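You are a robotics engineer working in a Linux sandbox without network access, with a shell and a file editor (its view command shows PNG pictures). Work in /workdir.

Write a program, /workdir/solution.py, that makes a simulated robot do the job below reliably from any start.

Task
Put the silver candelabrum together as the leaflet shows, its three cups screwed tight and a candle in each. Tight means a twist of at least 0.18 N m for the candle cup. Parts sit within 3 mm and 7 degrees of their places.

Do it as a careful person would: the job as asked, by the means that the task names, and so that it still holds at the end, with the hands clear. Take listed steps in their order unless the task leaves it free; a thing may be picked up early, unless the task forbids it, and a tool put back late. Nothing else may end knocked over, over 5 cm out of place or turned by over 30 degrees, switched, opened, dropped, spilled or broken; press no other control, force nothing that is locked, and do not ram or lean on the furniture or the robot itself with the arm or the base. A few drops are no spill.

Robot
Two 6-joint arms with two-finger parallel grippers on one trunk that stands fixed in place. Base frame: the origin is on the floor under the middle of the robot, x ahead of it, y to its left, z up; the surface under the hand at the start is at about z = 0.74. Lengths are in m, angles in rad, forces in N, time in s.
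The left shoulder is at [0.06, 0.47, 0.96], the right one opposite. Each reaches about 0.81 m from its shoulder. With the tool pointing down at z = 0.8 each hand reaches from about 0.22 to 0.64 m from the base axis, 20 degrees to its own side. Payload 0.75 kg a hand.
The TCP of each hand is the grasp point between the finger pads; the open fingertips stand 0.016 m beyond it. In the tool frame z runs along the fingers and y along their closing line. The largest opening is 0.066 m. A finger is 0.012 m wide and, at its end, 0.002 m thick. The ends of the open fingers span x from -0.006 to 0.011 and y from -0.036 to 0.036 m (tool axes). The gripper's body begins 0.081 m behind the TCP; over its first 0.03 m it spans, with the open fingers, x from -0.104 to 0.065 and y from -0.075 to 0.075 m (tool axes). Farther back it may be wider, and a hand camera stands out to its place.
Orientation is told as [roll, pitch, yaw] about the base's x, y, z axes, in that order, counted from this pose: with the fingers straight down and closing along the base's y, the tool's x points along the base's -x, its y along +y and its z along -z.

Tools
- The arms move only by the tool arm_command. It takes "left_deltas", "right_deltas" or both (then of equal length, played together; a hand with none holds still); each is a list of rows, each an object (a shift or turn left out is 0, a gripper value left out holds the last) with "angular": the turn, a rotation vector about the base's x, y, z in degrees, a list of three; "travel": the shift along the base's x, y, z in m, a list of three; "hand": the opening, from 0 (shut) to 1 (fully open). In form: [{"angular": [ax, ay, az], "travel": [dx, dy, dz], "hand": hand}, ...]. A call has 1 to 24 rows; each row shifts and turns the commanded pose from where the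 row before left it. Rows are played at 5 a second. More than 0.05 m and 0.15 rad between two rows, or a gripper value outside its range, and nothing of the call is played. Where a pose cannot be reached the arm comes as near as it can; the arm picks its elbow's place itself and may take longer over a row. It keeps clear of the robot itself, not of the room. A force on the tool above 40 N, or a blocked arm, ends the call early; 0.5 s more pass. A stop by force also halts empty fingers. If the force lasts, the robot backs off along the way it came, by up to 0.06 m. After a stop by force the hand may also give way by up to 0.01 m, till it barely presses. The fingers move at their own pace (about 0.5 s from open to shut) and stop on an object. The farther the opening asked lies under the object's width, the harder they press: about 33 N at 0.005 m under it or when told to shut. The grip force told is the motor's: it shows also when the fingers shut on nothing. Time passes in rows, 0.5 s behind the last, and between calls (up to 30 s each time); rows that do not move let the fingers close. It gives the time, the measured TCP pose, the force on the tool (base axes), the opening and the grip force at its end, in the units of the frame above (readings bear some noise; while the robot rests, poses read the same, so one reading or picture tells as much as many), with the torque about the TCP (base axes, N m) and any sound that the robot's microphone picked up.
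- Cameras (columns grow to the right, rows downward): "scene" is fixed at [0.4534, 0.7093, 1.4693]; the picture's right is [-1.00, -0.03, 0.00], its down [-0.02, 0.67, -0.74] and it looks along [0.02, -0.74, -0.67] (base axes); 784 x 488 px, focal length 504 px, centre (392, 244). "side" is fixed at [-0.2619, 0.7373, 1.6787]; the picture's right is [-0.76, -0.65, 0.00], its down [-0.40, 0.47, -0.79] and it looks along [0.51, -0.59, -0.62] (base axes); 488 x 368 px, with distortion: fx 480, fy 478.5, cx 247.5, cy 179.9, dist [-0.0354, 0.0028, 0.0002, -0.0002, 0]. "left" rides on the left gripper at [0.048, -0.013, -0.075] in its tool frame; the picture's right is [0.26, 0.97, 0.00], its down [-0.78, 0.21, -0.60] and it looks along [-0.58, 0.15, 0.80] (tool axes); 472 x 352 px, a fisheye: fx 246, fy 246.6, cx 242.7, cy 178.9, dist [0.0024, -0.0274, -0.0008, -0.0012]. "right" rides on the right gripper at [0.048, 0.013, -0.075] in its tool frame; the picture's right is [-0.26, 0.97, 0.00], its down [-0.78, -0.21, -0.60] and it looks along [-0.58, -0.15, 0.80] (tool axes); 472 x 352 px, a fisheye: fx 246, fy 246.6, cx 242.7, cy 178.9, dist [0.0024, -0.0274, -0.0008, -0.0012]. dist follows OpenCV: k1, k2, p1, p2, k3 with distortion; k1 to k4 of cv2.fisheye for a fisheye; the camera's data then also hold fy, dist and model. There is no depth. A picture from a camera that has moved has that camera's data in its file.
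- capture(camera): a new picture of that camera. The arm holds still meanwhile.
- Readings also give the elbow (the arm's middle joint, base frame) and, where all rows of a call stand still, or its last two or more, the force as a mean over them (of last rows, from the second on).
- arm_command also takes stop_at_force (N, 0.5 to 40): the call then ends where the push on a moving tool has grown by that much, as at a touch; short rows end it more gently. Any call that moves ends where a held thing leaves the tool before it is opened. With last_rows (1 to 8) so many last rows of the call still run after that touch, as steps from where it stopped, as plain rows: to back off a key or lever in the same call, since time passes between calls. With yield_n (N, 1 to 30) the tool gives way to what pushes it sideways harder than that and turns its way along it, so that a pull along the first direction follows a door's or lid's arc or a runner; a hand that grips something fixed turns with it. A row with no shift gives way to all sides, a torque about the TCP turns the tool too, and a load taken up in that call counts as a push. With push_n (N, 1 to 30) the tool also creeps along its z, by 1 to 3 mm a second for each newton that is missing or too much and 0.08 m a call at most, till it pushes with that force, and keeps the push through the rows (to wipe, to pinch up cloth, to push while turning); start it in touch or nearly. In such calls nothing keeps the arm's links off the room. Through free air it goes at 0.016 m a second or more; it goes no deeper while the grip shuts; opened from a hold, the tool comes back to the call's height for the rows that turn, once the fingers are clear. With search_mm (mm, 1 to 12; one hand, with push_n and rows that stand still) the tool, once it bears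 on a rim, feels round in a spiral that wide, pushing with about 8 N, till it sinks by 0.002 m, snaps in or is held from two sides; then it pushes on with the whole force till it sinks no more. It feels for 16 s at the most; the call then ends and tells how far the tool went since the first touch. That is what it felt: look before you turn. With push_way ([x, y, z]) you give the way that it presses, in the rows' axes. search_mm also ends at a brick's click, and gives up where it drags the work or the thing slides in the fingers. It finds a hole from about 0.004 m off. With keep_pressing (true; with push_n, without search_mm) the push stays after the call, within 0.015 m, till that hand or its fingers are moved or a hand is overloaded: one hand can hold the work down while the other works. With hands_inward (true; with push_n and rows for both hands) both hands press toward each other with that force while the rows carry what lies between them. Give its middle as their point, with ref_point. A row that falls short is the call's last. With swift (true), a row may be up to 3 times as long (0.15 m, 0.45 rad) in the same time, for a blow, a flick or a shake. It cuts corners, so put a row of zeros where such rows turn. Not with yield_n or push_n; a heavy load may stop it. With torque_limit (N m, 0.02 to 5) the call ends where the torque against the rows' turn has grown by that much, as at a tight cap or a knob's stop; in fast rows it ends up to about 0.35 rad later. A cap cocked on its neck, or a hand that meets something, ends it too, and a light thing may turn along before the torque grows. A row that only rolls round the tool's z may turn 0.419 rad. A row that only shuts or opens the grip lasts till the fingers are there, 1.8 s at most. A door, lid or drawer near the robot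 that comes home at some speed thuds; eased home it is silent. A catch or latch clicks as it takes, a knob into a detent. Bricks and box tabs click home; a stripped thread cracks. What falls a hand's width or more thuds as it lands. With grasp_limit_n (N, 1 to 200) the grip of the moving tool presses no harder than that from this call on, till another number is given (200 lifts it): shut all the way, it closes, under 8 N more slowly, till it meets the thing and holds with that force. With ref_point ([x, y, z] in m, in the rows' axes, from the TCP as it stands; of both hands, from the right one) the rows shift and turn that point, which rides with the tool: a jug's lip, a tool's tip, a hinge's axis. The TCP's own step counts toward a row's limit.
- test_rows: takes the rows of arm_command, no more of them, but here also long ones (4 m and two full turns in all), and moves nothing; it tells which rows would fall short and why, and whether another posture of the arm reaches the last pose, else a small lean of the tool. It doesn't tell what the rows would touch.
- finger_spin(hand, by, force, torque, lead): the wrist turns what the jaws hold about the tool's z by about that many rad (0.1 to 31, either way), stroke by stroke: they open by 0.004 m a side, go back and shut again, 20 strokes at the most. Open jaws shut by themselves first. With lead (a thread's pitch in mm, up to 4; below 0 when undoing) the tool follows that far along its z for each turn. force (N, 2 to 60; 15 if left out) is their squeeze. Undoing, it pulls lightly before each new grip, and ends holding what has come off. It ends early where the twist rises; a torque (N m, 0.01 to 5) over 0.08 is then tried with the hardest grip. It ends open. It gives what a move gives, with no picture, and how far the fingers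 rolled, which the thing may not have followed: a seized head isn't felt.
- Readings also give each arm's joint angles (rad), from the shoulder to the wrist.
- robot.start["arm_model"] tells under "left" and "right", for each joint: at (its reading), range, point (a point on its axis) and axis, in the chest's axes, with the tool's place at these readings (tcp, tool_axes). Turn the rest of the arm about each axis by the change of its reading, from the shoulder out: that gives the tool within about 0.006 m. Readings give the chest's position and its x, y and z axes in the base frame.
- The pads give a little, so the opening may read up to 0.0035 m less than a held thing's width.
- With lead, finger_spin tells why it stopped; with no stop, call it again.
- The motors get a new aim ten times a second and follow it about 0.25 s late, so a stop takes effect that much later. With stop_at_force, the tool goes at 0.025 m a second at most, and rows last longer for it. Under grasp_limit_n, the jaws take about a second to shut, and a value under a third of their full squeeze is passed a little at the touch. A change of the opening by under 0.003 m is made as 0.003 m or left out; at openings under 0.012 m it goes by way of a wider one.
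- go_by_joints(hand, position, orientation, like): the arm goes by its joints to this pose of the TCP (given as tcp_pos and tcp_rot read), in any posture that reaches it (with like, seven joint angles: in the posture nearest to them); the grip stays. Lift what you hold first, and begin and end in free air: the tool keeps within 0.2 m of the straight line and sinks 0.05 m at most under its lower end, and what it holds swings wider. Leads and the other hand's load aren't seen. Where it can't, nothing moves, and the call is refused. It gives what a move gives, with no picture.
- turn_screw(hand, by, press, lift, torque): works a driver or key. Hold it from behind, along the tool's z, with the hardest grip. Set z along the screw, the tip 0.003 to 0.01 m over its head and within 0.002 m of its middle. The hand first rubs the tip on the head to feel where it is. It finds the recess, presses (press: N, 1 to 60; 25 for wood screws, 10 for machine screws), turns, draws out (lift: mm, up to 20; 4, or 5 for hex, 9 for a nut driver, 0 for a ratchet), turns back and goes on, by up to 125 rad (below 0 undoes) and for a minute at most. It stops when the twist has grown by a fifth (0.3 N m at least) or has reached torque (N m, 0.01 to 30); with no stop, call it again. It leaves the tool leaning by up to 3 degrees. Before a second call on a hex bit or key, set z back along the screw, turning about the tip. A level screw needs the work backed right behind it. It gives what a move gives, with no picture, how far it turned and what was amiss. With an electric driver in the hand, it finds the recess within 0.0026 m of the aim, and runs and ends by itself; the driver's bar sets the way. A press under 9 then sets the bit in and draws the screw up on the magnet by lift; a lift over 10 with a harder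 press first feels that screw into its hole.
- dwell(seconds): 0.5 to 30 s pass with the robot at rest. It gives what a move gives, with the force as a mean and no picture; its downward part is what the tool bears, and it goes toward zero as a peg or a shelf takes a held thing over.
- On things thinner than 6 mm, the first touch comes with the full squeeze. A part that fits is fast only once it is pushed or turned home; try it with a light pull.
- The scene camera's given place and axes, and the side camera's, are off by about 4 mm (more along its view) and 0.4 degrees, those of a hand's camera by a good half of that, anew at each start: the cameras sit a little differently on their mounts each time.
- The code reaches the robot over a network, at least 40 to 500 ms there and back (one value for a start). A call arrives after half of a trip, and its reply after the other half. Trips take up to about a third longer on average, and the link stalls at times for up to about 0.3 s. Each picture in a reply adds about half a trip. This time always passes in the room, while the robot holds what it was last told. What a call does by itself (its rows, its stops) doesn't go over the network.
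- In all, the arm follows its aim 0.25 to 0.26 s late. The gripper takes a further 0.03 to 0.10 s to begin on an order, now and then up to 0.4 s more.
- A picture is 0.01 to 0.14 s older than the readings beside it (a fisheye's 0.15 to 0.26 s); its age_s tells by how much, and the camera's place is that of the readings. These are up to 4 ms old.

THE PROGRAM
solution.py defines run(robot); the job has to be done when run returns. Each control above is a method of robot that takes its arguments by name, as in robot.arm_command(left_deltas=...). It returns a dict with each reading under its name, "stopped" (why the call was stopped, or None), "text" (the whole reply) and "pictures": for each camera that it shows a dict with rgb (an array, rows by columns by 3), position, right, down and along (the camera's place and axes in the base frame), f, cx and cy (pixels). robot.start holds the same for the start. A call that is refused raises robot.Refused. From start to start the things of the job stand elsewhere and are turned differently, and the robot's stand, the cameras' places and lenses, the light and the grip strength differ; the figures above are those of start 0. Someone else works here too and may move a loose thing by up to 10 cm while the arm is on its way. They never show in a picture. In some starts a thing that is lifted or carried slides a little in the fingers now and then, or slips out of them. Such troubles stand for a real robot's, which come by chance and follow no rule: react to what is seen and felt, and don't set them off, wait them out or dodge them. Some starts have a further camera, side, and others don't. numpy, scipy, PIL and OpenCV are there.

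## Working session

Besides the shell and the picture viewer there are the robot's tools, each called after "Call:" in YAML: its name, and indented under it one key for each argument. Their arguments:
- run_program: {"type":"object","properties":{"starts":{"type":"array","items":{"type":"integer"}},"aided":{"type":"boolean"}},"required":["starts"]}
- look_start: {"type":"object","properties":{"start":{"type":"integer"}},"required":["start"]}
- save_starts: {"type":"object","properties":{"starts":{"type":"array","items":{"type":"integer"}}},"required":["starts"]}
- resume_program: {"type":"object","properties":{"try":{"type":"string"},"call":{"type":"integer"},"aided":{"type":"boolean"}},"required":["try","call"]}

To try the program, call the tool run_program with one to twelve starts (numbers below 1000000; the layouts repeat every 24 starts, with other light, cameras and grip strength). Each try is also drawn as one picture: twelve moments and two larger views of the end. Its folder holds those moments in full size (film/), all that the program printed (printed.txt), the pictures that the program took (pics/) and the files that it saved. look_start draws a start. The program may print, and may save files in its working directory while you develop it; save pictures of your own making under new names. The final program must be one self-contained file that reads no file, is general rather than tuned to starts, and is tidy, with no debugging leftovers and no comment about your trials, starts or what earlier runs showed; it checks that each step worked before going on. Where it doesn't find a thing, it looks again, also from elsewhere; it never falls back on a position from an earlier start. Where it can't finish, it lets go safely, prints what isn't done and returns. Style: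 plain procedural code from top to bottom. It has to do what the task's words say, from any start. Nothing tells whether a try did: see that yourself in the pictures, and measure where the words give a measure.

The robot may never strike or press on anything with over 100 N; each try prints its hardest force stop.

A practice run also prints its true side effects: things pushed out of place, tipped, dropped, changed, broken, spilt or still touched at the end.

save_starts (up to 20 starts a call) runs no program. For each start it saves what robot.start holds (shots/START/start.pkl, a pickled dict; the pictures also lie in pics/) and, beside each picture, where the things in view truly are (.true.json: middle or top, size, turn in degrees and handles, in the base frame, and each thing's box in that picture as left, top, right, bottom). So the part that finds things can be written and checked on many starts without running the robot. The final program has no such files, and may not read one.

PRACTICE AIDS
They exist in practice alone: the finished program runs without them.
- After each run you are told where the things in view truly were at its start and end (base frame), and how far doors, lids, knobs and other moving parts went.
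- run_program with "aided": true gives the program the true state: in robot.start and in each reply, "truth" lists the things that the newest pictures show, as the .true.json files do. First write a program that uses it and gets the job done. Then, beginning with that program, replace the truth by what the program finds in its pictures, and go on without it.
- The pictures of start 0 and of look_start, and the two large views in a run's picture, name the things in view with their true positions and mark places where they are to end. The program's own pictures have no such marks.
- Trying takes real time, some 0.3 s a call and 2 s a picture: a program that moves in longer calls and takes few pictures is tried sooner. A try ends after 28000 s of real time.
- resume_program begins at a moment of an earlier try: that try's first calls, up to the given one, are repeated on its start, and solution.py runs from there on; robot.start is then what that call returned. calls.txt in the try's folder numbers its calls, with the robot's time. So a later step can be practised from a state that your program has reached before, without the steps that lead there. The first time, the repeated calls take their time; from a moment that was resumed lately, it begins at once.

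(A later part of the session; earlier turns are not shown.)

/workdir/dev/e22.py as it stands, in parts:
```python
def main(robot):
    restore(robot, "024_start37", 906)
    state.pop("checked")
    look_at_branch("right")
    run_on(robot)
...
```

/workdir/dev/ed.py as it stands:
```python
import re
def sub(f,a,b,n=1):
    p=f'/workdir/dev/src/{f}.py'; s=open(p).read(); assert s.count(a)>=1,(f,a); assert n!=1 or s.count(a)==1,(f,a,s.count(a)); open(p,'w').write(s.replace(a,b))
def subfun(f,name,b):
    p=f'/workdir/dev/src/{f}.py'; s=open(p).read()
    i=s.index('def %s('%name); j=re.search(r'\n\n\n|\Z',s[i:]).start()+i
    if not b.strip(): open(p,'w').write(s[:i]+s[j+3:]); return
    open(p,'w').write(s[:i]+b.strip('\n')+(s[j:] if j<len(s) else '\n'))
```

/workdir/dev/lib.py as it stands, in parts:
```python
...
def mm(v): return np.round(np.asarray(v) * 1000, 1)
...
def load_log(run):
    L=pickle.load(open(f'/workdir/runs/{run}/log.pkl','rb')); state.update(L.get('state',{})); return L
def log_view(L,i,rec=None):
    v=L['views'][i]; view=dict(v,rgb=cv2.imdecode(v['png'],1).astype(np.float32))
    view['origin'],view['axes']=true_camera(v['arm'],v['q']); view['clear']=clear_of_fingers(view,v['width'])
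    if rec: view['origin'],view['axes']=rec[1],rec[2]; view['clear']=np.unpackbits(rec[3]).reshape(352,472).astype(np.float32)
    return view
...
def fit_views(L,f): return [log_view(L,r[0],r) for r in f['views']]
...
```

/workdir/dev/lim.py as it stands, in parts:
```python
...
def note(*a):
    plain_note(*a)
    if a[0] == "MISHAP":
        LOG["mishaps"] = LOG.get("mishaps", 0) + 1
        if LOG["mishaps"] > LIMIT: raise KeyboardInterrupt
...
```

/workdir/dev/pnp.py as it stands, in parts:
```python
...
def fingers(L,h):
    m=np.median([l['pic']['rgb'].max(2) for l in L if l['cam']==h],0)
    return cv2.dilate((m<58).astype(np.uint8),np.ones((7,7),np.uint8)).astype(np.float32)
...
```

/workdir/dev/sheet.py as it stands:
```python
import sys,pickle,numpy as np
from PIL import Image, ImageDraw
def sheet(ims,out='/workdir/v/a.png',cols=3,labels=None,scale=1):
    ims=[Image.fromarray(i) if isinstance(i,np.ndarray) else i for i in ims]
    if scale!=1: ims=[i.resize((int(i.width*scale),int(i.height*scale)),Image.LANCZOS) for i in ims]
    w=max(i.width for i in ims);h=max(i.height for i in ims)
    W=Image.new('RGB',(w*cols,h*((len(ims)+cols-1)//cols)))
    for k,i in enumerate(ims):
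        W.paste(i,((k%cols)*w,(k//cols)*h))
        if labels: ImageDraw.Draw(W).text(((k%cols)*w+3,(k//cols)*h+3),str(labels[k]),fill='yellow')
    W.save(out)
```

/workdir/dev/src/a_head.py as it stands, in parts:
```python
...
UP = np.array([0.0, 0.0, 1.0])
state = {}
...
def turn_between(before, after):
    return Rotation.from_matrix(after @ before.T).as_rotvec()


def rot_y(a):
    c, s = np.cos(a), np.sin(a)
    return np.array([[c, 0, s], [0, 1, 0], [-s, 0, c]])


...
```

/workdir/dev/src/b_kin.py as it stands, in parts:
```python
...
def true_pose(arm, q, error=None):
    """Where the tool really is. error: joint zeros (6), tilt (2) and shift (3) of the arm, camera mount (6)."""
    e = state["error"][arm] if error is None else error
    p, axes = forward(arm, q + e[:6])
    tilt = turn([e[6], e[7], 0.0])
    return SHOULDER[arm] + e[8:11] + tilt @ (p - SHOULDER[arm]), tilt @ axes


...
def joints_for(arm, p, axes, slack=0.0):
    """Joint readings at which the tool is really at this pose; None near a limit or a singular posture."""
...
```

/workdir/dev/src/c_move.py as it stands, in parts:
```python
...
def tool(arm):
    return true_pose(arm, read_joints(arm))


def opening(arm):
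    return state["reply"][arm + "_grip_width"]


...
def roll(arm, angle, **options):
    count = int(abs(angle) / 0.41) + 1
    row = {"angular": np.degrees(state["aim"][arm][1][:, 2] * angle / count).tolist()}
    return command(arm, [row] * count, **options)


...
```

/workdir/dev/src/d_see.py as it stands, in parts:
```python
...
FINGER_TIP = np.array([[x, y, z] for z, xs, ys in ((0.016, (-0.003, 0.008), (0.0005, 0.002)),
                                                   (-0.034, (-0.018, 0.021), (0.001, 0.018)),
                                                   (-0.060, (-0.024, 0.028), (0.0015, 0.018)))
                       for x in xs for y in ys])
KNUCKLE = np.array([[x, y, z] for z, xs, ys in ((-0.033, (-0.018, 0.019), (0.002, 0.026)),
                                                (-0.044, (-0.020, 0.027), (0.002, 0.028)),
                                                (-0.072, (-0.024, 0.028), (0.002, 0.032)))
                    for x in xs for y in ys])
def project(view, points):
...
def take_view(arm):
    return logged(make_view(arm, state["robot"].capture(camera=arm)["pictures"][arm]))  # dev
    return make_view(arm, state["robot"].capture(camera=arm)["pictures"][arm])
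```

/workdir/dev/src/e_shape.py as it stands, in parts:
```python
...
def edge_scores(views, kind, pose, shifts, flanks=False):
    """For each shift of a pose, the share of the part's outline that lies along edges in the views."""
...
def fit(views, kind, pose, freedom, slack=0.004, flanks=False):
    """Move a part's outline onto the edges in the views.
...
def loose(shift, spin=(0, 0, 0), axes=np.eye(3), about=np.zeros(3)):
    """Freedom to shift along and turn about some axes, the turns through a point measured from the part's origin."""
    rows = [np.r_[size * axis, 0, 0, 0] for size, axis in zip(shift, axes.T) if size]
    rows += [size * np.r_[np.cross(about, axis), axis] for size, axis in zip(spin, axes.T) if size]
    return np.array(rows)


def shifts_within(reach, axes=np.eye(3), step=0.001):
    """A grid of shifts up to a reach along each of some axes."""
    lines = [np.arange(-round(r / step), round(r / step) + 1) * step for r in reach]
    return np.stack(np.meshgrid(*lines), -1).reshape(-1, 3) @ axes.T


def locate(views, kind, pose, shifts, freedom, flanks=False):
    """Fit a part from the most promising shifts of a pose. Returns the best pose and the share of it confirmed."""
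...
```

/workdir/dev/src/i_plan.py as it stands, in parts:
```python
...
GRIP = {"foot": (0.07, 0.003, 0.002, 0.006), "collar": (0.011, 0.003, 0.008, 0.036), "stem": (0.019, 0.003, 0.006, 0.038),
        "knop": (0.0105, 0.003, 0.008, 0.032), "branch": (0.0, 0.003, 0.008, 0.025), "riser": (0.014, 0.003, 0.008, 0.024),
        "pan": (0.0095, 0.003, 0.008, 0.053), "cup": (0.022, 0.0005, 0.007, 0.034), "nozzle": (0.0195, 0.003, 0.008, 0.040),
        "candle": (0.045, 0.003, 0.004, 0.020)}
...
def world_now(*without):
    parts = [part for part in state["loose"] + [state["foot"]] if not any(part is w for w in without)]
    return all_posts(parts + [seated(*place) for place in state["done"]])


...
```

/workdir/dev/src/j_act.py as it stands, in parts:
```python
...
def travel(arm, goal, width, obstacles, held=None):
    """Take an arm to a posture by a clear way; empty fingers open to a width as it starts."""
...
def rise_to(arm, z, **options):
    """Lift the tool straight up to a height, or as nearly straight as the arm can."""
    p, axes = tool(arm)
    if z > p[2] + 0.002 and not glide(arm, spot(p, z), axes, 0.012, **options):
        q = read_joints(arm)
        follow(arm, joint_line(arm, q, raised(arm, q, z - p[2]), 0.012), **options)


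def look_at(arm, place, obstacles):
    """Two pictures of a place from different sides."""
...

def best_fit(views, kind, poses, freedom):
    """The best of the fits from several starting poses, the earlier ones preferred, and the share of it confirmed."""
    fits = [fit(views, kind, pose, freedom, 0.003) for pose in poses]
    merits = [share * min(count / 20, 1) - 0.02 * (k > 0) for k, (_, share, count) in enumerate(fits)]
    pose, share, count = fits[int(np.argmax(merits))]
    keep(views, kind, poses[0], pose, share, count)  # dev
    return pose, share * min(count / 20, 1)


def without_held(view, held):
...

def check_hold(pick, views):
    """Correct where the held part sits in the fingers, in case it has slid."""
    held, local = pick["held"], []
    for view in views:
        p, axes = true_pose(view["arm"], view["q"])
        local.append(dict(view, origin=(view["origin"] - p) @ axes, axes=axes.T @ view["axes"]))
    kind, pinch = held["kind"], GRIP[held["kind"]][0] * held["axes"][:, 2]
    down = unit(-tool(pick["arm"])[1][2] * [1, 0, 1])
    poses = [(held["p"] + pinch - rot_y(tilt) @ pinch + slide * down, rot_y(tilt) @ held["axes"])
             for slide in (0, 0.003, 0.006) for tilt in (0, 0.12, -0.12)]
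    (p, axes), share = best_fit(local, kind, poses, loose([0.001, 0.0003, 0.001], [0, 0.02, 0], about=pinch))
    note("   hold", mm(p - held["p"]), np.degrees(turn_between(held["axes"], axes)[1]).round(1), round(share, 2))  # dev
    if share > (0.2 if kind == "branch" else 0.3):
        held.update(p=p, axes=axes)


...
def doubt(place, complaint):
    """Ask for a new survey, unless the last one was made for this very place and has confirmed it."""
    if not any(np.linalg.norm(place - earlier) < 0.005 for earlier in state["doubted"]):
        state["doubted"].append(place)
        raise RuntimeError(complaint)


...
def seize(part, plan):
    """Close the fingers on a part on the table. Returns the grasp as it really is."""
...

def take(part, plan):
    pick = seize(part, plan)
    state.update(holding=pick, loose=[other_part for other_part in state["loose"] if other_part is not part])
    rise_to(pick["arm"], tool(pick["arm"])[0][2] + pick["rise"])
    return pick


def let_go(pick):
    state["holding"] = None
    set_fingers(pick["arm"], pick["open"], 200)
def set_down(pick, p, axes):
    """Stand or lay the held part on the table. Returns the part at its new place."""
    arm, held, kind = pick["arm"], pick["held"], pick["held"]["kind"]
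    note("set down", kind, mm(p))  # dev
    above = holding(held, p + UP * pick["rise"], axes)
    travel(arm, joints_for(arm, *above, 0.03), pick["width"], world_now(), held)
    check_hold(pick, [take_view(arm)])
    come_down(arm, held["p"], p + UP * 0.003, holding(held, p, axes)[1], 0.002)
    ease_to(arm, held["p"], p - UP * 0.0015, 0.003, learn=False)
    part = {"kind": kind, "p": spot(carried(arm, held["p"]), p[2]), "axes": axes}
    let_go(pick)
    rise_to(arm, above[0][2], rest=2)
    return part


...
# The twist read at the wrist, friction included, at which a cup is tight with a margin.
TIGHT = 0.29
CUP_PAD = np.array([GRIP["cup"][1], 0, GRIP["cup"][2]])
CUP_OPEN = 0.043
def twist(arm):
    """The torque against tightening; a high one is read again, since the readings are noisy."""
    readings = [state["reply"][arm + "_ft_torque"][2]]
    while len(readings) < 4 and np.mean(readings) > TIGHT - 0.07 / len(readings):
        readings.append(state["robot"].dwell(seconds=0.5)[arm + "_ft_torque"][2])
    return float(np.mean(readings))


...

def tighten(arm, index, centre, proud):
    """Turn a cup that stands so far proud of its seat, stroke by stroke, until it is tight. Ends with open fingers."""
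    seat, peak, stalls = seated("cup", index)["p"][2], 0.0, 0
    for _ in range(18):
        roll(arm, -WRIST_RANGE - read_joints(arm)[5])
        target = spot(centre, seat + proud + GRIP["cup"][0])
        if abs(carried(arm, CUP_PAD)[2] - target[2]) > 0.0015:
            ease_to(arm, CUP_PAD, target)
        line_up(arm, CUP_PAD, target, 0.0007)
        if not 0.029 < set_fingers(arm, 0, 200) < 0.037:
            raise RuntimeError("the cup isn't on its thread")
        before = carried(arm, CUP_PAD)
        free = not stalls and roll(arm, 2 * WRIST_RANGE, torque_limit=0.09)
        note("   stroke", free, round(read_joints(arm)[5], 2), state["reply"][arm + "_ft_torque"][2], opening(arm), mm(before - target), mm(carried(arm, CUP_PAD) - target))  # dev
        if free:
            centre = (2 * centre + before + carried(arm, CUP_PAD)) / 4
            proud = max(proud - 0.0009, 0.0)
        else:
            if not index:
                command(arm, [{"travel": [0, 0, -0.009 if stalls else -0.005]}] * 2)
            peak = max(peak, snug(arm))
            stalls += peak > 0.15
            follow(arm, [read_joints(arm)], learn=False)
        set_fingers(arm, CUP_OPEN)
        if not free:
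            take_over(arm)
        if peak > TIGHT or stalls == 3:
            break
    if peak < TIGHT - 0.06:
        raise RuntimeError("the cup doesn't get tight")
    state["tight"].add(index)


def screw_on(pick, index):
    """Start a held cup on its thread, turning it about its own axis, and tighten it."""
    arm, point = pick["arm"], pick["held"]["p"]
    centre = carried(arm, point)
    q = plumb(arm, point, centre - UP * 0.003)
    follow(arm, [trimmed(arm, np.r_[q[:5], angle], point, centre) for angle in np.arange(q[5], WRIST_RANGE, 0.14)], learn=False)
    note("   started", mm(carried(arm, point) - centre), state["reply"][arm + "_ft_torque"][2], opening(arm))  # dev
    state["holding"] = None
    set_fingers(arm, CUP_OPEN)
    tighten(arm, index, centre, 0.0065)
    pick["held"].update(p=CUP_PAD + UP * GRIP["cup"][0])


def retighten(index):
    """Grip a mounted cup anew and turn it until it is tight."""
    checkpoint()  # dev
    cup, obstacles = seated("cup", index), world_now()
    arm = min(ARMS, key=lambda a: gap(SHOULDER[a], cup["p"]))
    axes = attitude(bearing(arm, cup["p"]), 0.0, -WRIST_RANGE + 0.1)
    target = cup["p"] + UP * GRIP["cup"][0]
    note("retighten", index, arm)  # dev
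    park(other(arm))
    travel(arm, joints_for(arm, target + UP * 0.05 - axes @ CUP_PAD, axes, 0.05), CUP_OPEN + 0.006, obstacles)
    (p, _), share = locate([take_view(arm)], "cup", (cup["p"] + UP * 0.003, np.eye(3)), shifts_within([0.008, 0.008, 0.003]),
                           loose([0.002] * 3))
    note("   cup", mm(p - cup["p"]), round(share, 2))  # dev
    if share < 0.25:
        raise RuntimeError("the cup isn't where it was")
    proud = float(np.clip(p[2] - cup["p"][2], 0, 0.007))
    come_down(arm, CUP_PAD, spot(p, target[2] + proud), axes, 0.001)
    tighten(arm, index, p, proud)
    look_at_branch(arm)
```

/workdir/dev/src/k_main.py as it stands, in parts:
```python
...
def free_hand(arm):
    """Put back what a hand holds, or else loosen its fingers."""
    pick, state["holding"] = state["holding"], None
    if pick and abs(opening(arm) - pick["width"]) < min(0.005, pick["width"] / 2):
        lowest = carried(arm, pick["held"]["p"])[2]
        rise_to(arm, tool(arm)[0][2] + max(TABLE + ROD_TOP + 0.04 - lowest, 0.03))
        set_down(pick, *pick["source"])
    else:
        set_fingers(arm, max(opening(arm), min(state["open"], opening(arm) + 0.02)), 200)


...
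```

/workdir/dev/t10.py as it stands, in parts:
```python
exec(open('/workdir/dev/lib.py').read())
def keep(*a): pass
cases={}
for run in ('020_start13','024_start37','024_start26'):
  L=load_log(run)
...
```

View /workdir/v/a.png

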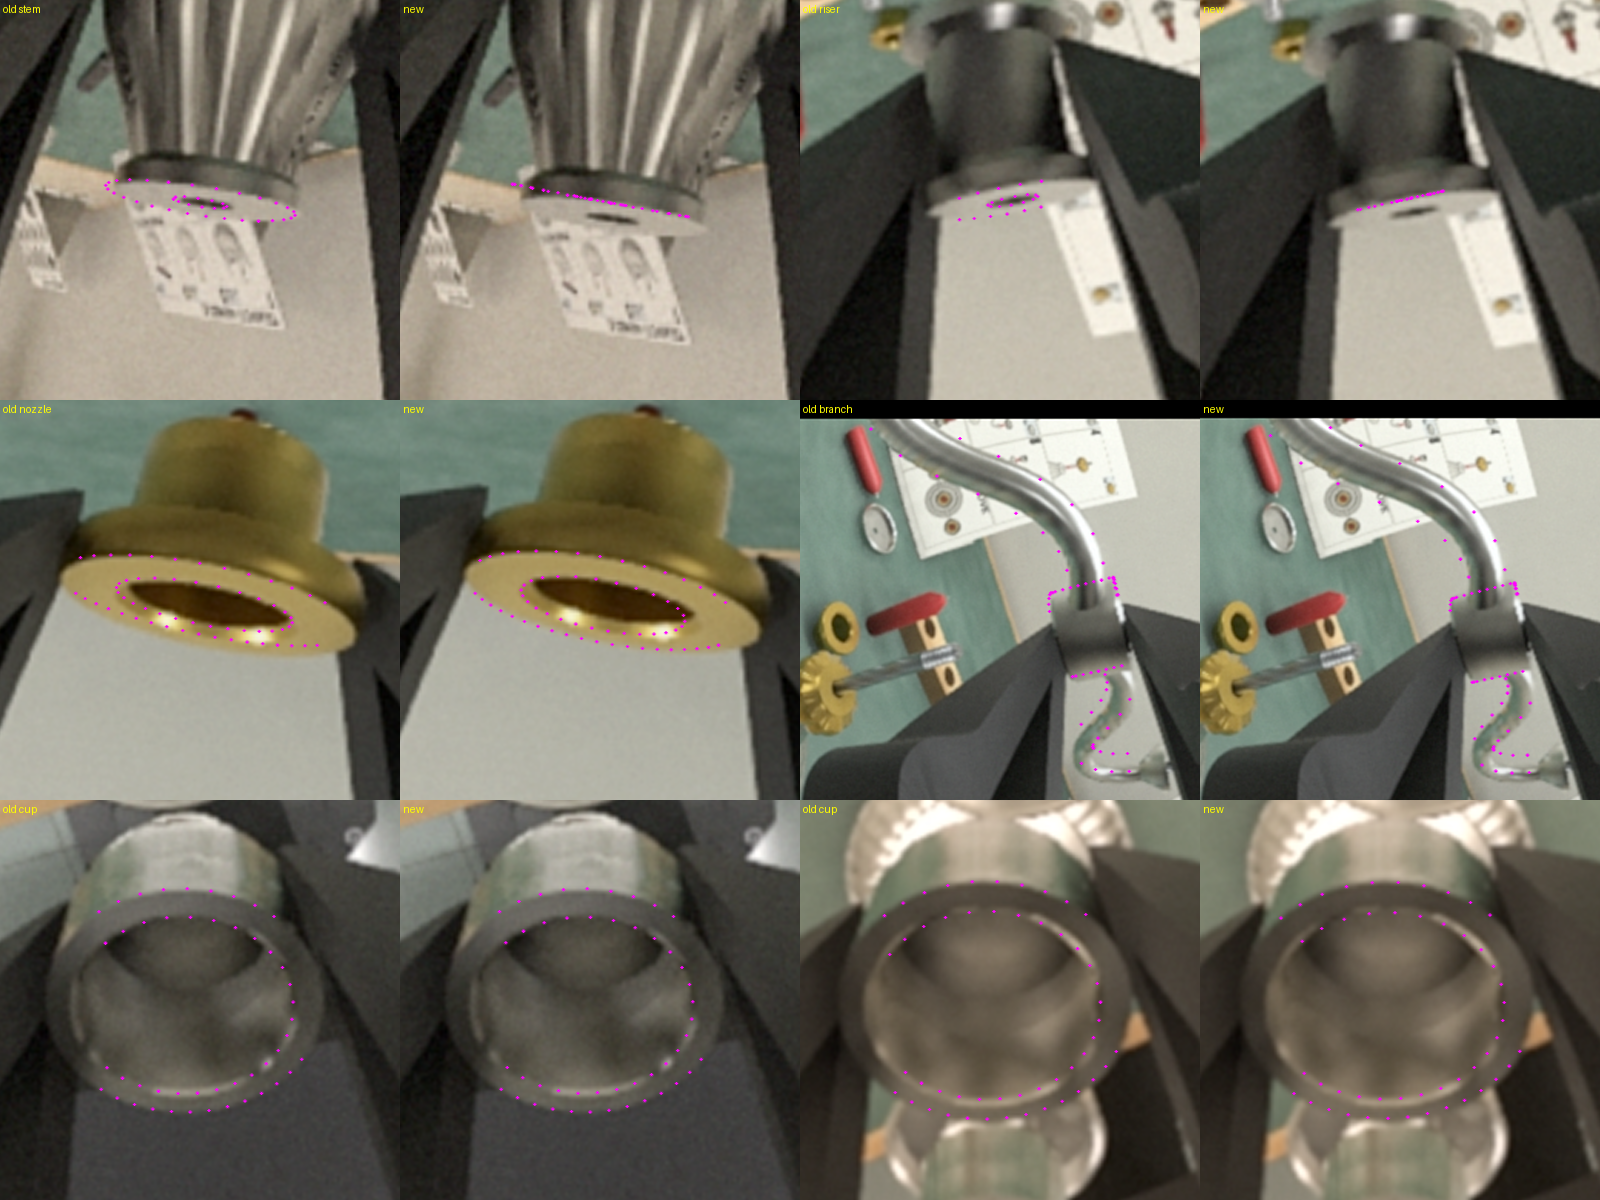

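```bash
cd /workdir; cat > /tmp/a.py <<'E'
exec(open('/workdir/dev/lib.py').read())
import time
def keep(*a): pass
def best_fit(views, kind, poses, freedom, flanks):
    fits = [fit(views, kind, pose, freedom, 0.003, flanks) for pose in poses]
    merits = [share * min(count / 20, 1) * (1 if k==0 else 0.85) for k, (_, share, count) in enumerate(fits)]
    pose, share, count = fits[int(np.argmax(merits))]
    return pose, share * min(count / 20, 1), int(np.argmax(merits))
def new_hold(local, kind, held, flanks):
    pinch = GRIP[kind][0] * held["axes"][:, 2]
    shifts, starts = shifts_within([0.008, 0, 0.008]), []
    for tilt in np.arange(-10, 11) * 0.06:
        p, axes = held["p"] + pinch - rot_y(tilt) @ pinch, rot_y(tilt) @ held["axes"]
        scores = edge_scores(local, kind, (p, axes), shifts, flanks) - 8 * np.linalg.norm(shifts, axis=1) - 0.15 * abs(tilt)
        starts.append((scores.max(), p + shifts[scores.argmax()], axes))
    poses = [(held["p"], held["axes"])] + [s[1:] for s in sorted(starts, key=lambda s: -s[0])[:4]]
    return best_fit(local, kind, poses, loose([0.001, 0.0003, 0.001], [0, 0.02, 0], about=pinch), flanks)
def nomask(v):
    mask = np.zeros(v["rgb"].shape[:2], np.uint8); cv2.circle(mask, (int(v["lens"][2]), int(v["lens"][3])), 244, 1, -1); mask[:4]=0; mask[-4:]=0
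    return dict(v,clear=mask.astype(np.float32))
for run in ('024_start26','024_start37','025_start30','025_start50'):
  L=load_log(run)
  for f in L['fits']:
    if f['who'][0]=='check_hold':
        held=dict(p=f['start'][0],axes=f['start'][1]); V=fit_views(L,f)
        d=lambda p,a: '%5.1f %5.1f %5.1f'%(*mm(p-f['start'][0])[[0,2]],np.degrees(turn_between(held['axes'],a)[1]))
        o='%s %4d %-7s old %s %.2f'%(run[-2:],f['call'],f['kind'],d(*f['pose']),f['share'])
        for vs,fl in ((V,True),([nomask(v) for v in V],False),([nomask(v) for v in V],True)):
            (p,a),s,k=new_hold(vs,f['kind'],held,fl); o+=' | %s %.2f %d'%(d(p,a),s,k)
        print(o)
E
python3 /tmp/a.py
```

```text
26   88 pan     old  -0.5   1.0  -6.2 0.57 |   0.7  -0.9  -0.8 0.53 0 |   0.4  -0.6  -1.0 0.50 0 |   0.6  -0.7  -1.0 0.50 0
37   89 cup     old  -0.1  -0.5  -0.5 0.67 |  -0.1  -0.5  -0.6 0.62 0 |  -0.1  -0.6  -0.5 0.69 0 |  -0.1  -0.5  -0.5 0.58 0
37  108 collar  old  -0.6  -0.7   0.6 0.71 |  -0.6  -0.8  -0.2 0.58 0 |  -0.4  -1.1  -0.0 0.78 0 |  -0.5  -1.0  -0.1 0.61 0
37  139 stem    old   0.1  -0.3  -0.2 0.53 |   0.6  -0.7   0.0 0.39 0 |   0.1  -0.3  -0.2 0.53 0 |   0.6  -0.8   0.0 0.39 0
37  166 knop    old  -0.2  -0.5   0.4 0.76 |  -0.1  -0.5   0.2 0.63 0 |  -0.1  -0.5   0.2 0.80 0 |  -0.1  -0.6   0.2 0.58 0
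37  197 branch  old  -1.2  -0.8   0.1 0.33 |  -1.2  -0.8   0.2 0.36 0 |  -1.1  -0.8   0.2 0.34 0 |  -1.1  -0.9   0.3 0.36 0
37  229 riser   old   0.0  -0.4   0.6 0.69 |  -0.1  -0.4  -0.0 0.53 0 |  -0.1  -0.3   0.0 0.61 0 |   0.0  -0.5  -0.0 0.50 0
37  258 pan     old  -0.0  -0.0  -0.8 0.52 |  -0.1   0.4  -0.6 0.48 0 |  -0.1   0.6  -0.7 0.46 0 |  -0.1   0.6  -0.7 0.46 0
37  287 pan     old   0.1  -0.1  -0.9 0.52 |   0.1   0.0  -0.9 0.49 0 |   0.0   0.1  -0.9 0.48 0 |   0.0   0.1  -1.0 0.47 0
37  312 pan     old   0.7   0.3   0.1 0.39 |   0.7   0.3   0.5 0.50 0 |   0.5   0.7   0.1 0.46 0 |   0.6   0.5   0.3 0.47 0
37  335 cup     old  -0.3   0.1   0.5 0.45 |   0.0  -0.0   0.8 0.40 0 |  -0.5   0.4   0.3 0.48 0 |  -0.2   0.3   0.7 0.46 0
37  424 cup     old  -0.8   2.0   0.4 0.33 |   0.4   0.7   1.2 0.28 0 |   0.2   0.7   0.9 0.39 0 |   0.2   0.7   1.0 0.38 0
37  429 cup     old  -0.2  -0.9  -0.8 0.46 |  -0.2  -0.9  -0.8 0.40 0 |  -0.2  -0.8  -0.7 0.46 0 |   0.1  -1.0  -0.4 0.43 0
37  520 cup     old  -1.1   2.0   0.5 0.37 |   2.1  -0.3   3.6 0.33 1 |  -0.2   0.5   0.9 0.40 0 |  -0.1   0.5   1.0 0.39 0
37  809 cup     old   0.4   0.3   0.7 0.45 |   0.5   0.2   0.7 0.44 0 |   0.2   0.5   0.4 0.54 0 |   0.4   0.4   0.7 0.51 0
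37  920 nozzle  old  -0.2  -0.5   0.3 0.51 |  -0.2  -0.4   0.3 0.53 0 |  -0.6   0.1   0.1 0.59 0 |  -0.5   0.0   0.2 0.56 0
37  944 nozzle  old   0.4   0.2   0.4 0.60 |   0.5  -0.0   0.7 0.61 0 |   0.2   0.4   0.4 0.66 0 |   0.4   0.3   0.6 0.62 0
30  113 cup     old  -0.4  -0.3   0.0 0.59 |  -0.4  -0.3   0.1 0.42 0 |  -0.4  -0.1   0.1 0.60 0 |  -0.5  -0.1   0.1 0.44 0
30  132 cup     old   0.7   0.6   0.2 0.60 |   0.6   0.6  -0.1 0.45 0 |   0.4   0.6  -0.4 0.66 0 |   0.5   0.6  -0.3 0.49 0
30  159 collar  old  -0.1  -0.1   0.2 0.78 |  -0.3   0.3   0.0 0.65 0 |  -0.3   0.3   0.0 0.80 0 |  -0.4   0.4  -0.0 0.68 0
30  198 stem    old   0.3  -0.1   0.1 0.47 |   0.7  -0.4   0.2 0.38 0 |   0.3  -0.1   0.1 0.47 0 |   0.7  -0.4   0.2 0.37 0
30  233 knop    old   0.1   0.8   0.2 0.86 |   0.6   0.1   0.4 0.66 0 |   0.6   0.1   0.4 0.84 0 |   0.6   0.1   0.4 0.58 0
30  266 branch  old   1.5   2.5   6.6 0.15 |   1.5   0.9  11.2 0.20 4 |   1.5   7.1  21.0 0.17 4 |  -2.9  -3.8 -10.3 0.15 3
30  369 cup     old  -0.4  -0.0  -0.1 0.82 |  -0.5   0.1  -0.2 0.63 0 |  -0.6   0.2  -0.2 0.84 0 |  -0.6   0.2  -0.2 0.65 0
30  388 cup     old   0.1   0.2  -0.2 0.55 |  -0.1   0.3  -0.3 0.42 0 |   0.1   0.1  -0.2 0.57 0 |  -0.0   0.2  -0.2 0.43 0
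30  410 branch  old  -1.2  -0.4  -0.4 0.14 |  -3.0  -1.1  -0.3 0.22 2 |  -2.0  -1.8  -0.9 0.29 2 |  -0.7   0.1  -1.0 0.23 0
30  439 riser   old  -0.7  -0.7   0.6 0.78 |  -1.4   0.2   0.2 0.61 0 |  -0.8  -0.6   0.5 0.69 0 |  -1.2  -0.1   0.3 0.52 0
30  470 pan     old   0.6  -0.2  -0.5 0.52 |   0.5  -0.2  -0.5 0.51 0 |   0.5   0.0  -0.6 0.49 0 |   0.4   0.1  -0.7 0.49 0
30  496 pan     old  -0.6  -0.1   2.4 0.37 |  -0.0   0.1   0.9 0.38 0 |  -0.9   0.6   2.1 0.41 0 |  -1.0   0.7   2.1 0.38 0
30  524 pan     old  -0.3   0.1   0.3 0.54 |  -0.3   0.0   0.4 0.54 0 |  -0.3   0.1   0.4 0.52 0 |  -0.2  -0.0   0.6 0.52 0
30  547 cup     old  -1.4   1.4  -0.3 0.51 |  -0.1   0.4   0.9 0.44 0 |  -0.4   0.6   0.5 0.53 0 |  -0.2   0.5   0.8 0.51 0
30  676 cup     old  -0.4  -0.1   0.7 0.49 |   0.3  -0.5   1.4 0.40 0 |   0.0  -0.4   1.0 0.50 0 |   0.1  -0.4   1.1 0.45 0
30  755 cup     old   0.0   0.1   0.3 0.43 |   0.4  -0.0   0.8 0.38 0 |  -0.1   0.3   0.3 0.46 0 |   0.2   0.3   0.8 0.43 0
30  841 nozzle  old  -0.0  -0.5   2.9 0.39 |  -0.8  -1.3   0.2 0.55 1 |  -1.1  -0.9  -0.1 0.68 1 |  -0.9  -1.3   0.0 0.61 1
30  865 nozzle  old  -0.3  -0.4   0.7 0.61 |  -0.3  -0.4   0.6 0.60 0 |  -0.8   0.3   0.2 0.64 0 |  -0.6   0.0   0.5 0.59 0
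30  895 nozzle  old   0.2   0.4   2.1 0.53 |   0.2   0.3   2.1 0.51 0 |  -0.4   1.2   1.8 0.61 0 |  -0.2   1.0   1.9 0.54 0
30  921 candle  old  -1.1   1.5  -0.7 0.53 |  -1.0   0.5  -0.6 0.50 0 |  -1.0   0.1  -1.0 0.49 0 |  -1.0   0.1  -1.0 0.49 0
50   87 pan     old  -0.1  -0.1  -0.5 0.51 |  -0.1  -0.2  -0.5 0.52 0 |  -0.2   0.0  -0.6 0.50 0 |  -0.2  -0.0  -0.5 0.50 0
50  118 cup     old  -0.2  -0.1  -0.1 0.83 |  -0.4   0.1  -0.3 0.63 0 |  -0.3  -0.0  -0.2 0.81 0 |  -0.4   0.1  -0.3 0.63 0
50  140 collar  old   0.4   0.3  -0.2 0.68 |   0.2   0.5  -0.4 0.54 0 |   0.3   0.4  -0.3 0.71 0 |   0.2   0.6  -0.4 0.57 0
50  169 stem    old   0.2  -0.2  -0.1 0.43 |   0.4  -0.4  -0.0 0.37 0 |   3.8   0.1  10.2 0.56 2 |   0.5  -0.4   0.0 0.39 0
50  199 knop    old   0.5  -0.7   0.3 0.70 |   0.1  -0.3   0.2 0.62 0 |   0.5  -0.7   0.3 0.70 0 |   0.2  -0.4   0.2 0.58 0
50  227 branch  old  -0.1   2.3   0.0 0.28 |   0.2   1.7   0.5 0.30 1 |   0.6   0.5   0.2 0.33 0 |   0.5   0.6   0.6 0.32 0
50  262 riser   old  -0.9  -0.6  -0.0 0.64 |  -0.9  -0.7  -0.0 0.59 0 |  -0.9  -0.7  -0.1 0.59 0 |  -1.0  -0.6  -0.1 0.55 0
50  291 pan     old   0.9  -0.3  -0.6 0.56 |   0.9  -0.3  -0.6 0.57 0 |   0.8  -0.2  -0.8 0.56 0 |   0.8  -0.2  -0.8 0.57 0
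50  315 pan     old  -0.5  -0.1   0.1 0.57 |  -0.5  -0.1   0.0 0.57 0 |  -0.5   0.0  -0.1 0.55 0 |  -0.5   0.0  -0.1 0.55 0
50  342 pan     old   0.2  -0.2  -0.4 0.49 |   0.2  -0.2  -0.4 0.49 0 |   0.2  -0.1  -0.5 0.49 0 |   0.2  -0.1  -0.6 0.49 0
50  368 cup     old  -0.9  -1.4  -0.6 0.47 |   0.8  -2.1   1.1 0.36 0 |   0.0  -2.2  -0.1 0.51 0 |   0.8  -2.5   0.8 0.46 0
50  509 cup     old  -0.1   0.5   0.6 0.42 |   0.0   0.7   0.9 0.38 0 |  -0.3   0.2   0.2 0.45 0 |   0.1   0.2   0.6 0.43 0
50  907 cup     old  -0.7   2.5   0.5 0.49 |   1.1   0.9   1.1 0.41 0 |   0.4   1.5   1.2 0.51 0 |   0.9   1.4   1.8 0.49 0
50  983 nozzle  old  -0.0  -0.6  -0.5 0.35 |  -0.1  -0.6  -0.6 0.34 0 |  -0.1  -0.5  -0.5 0.37 0 |  -0.2  -0.3  -0.6 0.35 0
50 1008 nozzle  old  -0.9  -0.7   0.2 0.72 |  -0.8  -0.9   0.3 0.65 0 |  -1.1  -0.4   0.1 0.74 0 |  -1.0  -0.5   0.2 0.65 0
50 1034 nozzle  old   1.0  -0.2   1.0 0.55 |   0.9  -0.1   0.8 0.56 0 |   0.9  -0.1   0.9 0.59 0 |   0.8   0.0   0.8 0.57 0
50 1062 candle  old   0.6   5.0  -0.3 0.65 |   0.8   4.5  -0.1 0.66 1 |   0.5   3.8  -1.8 0.64 2 |   0.5   3.8  -1.8 0.64 2
50 1093 candle  old  -0.7   0.1  -0.3 0.64 |  -0.7   0.1  -0.3 0.64 0 |  -0.9   0.5  -1.6 0.59 0 |  -0.9   0.5  -1.6 0.59 0
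50 1120 candle  old  -1.6  -0.1  -0.7 0.60 |  -1.6  -0.1  -0.7 0.60 0 |  -1.4  -1.8   0.3 0.55 0 |  -1.4  -1.8   0.3 0.55 0
```

```bash
cd /workdir; cat > /tmp/ed1.py <<'E'
exec(open('/workdir/dev/ed.py').read())
subfun('d_see','clear_of_fingers','''
def within_lens(view):
    mask = np.zeros(view["rgb"].shape[:2], np.uint8)
    cv2.circle(mask, (int(view["lens"][2]), int(view["lens"][3])), 244, 1, -1)
    mask[:4] = mask[-4:] = mask[:, :4] = mask[:, -4:] = 0
    return mask.astype(np.float32)


def clear_of_fingers(view, width):
    """The pixels that show neither the fingers nor the lens's dark corners."""
    mask = np.ones(view["rgb"].shape[:2], np.uint8)
    p, axes = true_pose(view["arm"], view["q"])
    for side in (1, -1):
        for corners in (FINGER_TIP, KNUCKLE):
            corners = (corners + [0, width / 2, 0]) * [1, side, 1]
            between = (corners[:, None, None] + np.linspace(0, 1, 5)[:, None] * (corners - corners[:, None])[:, :, None])
            pixels = project(view, p + between.reshape(-1, 3) @ axes.T)
            cv2.fillConvexPoly(mask, cv2.convexHull(np.round(pixels).astype(np.int32)), 0)
    return cv2.erode(mask, np.ones((5, 5), np.uint8)) * within_lens(view)
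''')
subfun('j_act','best_fit','''
def best_fit(views, kind, poses, freedom):
    """The best of the fits from several starting poses, the first one preferred, and the share of it confirmed."""
    fits = [fit(views, kind, pose, freedom, 0.003, True) for pose in poses]
    merits = [share * min(count / 20, 1) * (0.85 if k else 1) for k, (_, share, count) in enumerate(fits)]
    pose, share, count = fits[int(np.argmax(merits))]
    keep(views, kind, poses[0], pose, share, count)  # dev
    return pose, share * min(count / 20, 1)
''')
subfun('j_act','check_hold','''
def check_grip(pick):
    if abs(opening(pick["arm"]) - pick["width"]) > 0.003:
        raise RuntimeError("the " + pick["held"]["kind"] + " has turned over in the fingers or left them")


def check_hold(pick, views):
    """Correct where the held part sits in the fingers, in case it has slid or swung."""
    check_grip(pick)
    held, local, starts = pick["held"], [], []
    for view in views:
        p, axes = true_pose(view["arm"], view["q"])
        local.append(dict(view, origin=(view["origin"] - p) @ axes, axes=axes.T @ view["axes"],
                          clear=within_lens(view) if pick["width"] > 0.024 else view["clear"]))
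    kind, pinch, shifts = held["kind"], GRIP[held["kind"]][0] * held["axes"][:, 2], shifts_within([0.008, 0, 0.008])
    for swing in np.linspace(-0.6, 0.6, 21):
        p, axes = held["p"] + pinch - rot_y(swing) @ pinch, rot_y(swing) @ held["axes"]
        scores = edge_scores(local, kind, (p, axes), shifts, True) - 8 * np.linalg.norm(shifts, axis=1) - 0.15 * abs(swing)
        starts.append((scores.max(), p + shifts[scores.argmax()], axes))
    poses = [(held["p"], held["axes"])] + [start[1:] for start in sorted(starts, key=lambda start: -start[0])[:4]]
    (p, axes), share = best_fit(local, kind, poses, loose([0.001, 0.0003, 0.001], [0, 0.02, 0], about=pinch))
    note("   hold", mm(p - held["p"]), np.degrees(turn_between(held["axes"], axes)[1]).round(1), round(share, 2))  # dev
    if share > (0.2 if kind == "branch" else 0.27):
        held.update(p=p, axes=axes)
''')
subfun('j_act','take','''
def take(part, plan):
    """Lift a part off the table; the branch goes higher, since its arms may swing."""
    pick = seize(part, plan)
    state.update(holding=pick, loose=[other_part for other_part in state["loose"] if other_part is not part])
    rise_to(pick["arm"], tool(pick["arm"])[0][2] + pick["rise"] + 0.06 * (part["kind"] == "branch"), rest=2)
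    check_grip(pick)
    return pick
''')
sub('j_act','''    travel(arm, joints_for(arm, *above, 0.03), pick["width"], world_now(), held)
    check_hold(pick, [take_view(arm)])
''','''    travel(arm, joints_for(arm, *above, 0.03), pick["width"], world_now(), held)
    pick["width"] = opening(arm)
    check_hold(pick, [take_view(arm)])
''')
sub('k_main','''    if pick and abs(opening(arm) - pick["width"]) < min(0.005, pick["width"] / 2):''','''    if pick and opening(arm) > 0.005:''')
sub('j_act','TIGHT = 0.29','TIGHT = 0.265')
sub('j_act','''    while len(readings) < 4 and np.mean(readings) > TIGHT - 0.07 / len(readings):''','''    while len(readings) < 6 and np.mean(readings) > TIGHT - 0.07 / len(readings):''')
sub('j_act','''def tighten(arm, index, centre, proud):
    """Turn a cup that stands so far proud of its seat, stroke by stroke, until it is tight. Ends with open fingers."""''','''def tighten(arm, index, centre, proud, briskly):
    """Turn a cup that stands so far proud of its seat, stroke by stroke, until it is tight. Ends with open fingers."""''')
sub('j_act','free = not stalls and roll(','free = briskly and roll(')
sub('j_act','''            stalls += peak > 0.15
''','''            stalls += peak > 0.15
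            briskly = not stalls
''')
sub('j_act','peak < TIGHT - 0.06','peak < TIGHT - 0.03')
sub('j_act','tighten(arm, index, centre, 0.0065)','tighten(arm, index, centre, 0.0065, True)')
sub('j_act','tighten(arm, index, p, proud)','tighten(arm, index, p, proud, False)')
sub('j_act','''    travel(arm, joints_for(arm, target + UP * 0.05 - axes @ CUP_PAD, axes, 0.05), CUP_OPEN + 0.006, obstacles)
    (p, _), share = locate([take_view(arm)], "cup", (cup["p"] + UP * 0.003, np.eye(3)), shifts_within([0.008, 0.008, 0.003]),
                           loose([0.002] * 3))
    note("   cup", mm(p - cup["p"]), round(share, 2))  # dev
    if share < 0.25:
        raise RuntimeError("the cup isn't where it was")
''','''    views = look_at(arm, target, obstacles)
    travel(arm, joints_for(arm, target + UP * 0.05 - axes @ CUP_PAD, axes, 0.05), CUP_OPEN + 0.006, obstacles)
    (p, _), share = locate(views + [take_view(arm)], "cup", (cup["p"] + UP * 0.003, np.eye(3)),
                           shifts_within([0.008, 0.008, 0.003]), loose([0.002] * 3))
    note("   cup", mm(p - cup["p"]), round(share, 2))  # dev
    if share < 0.22:
        doubt(cup["p"], "the cup isn't where it was")
''')
E
python3 /tmp/ed1.py; cat dev/t6.py
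```

```text
exec(open('/workdir/dev/lib.py').read())
import time,copy
def d(pick): return '%s%s:%.1f'%(pick['arm'][0],''.join(map(str,pick['grip'][0])),pick['total']) if pick['total']<np.inf else 'NONE'
def move_part(part,plan):
    print('   relay',part['kind'],part['p'][:2].round(2),d(plan),plan['rest'][0][:2].round(2)); part.update(p=plan['rest'][0],axes=plan['rest'][1])
def slide_foot(plan):
    print('   slide',d(plan),np.degrees(np.arccos(-plan['axes'][2,2])).round(),joints_for(plan['arm'],plan['p'],plan['axes']).round(2),joints_for(plan['arm'],*plan['end']).round(2)); state['foot']['p']=state['sockets'][0]
def mount(part,index,plan):
    print('  ',part['kind'],index,part['p'][:2].round(2),d(plan),end='' if index<2 else '\n')
    if part['kind']=='branch': g=plan['goal']; set_sockets(state['sockets'][0],np.arctan2(g[1,0],g[0,0])); print(' heading',np.degrees(state['heading']).round())
    state['loose']=[p for p in state['loose'] if p is not part]; state['done'].append((part['kind'],index)); state['tight'].add(index)
def retighten(i): pass
def dry(P):
    t=time.time(); state.update(foot=[p for p in P if p['kind']=='foot'][0],loose=[p for p in P if p['kind']!='foot'],done=[],tight=set(),checked=False)
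    print('foot',state['foot']['p'][:2].round(3))
    try:
        set_up_foot()
        if not FOOT_ONLY: assemble()
    except RuntimeError as e: print('FAIL',e)
    print('   %.0fs'%(time.time()-t))
FOOT_ONLY='f' in sys.argv
if __name__=='__main__':
  R=pickle.load(open('dev/found.pkl','rb')); M=pickle.load(open('dev/maps.pkl','rb'))
  for s in [int(a) for a in sys.argv[1:] if a.isdigit()] or (0,2,6,9,13,17):
    state['error']={h:CAL2[s,h].copy() for h in ARMS}; state['room'],state['floor']=M[s]; print('START',s,end=' '); dry(copy.deepcopy(R[s]))
```

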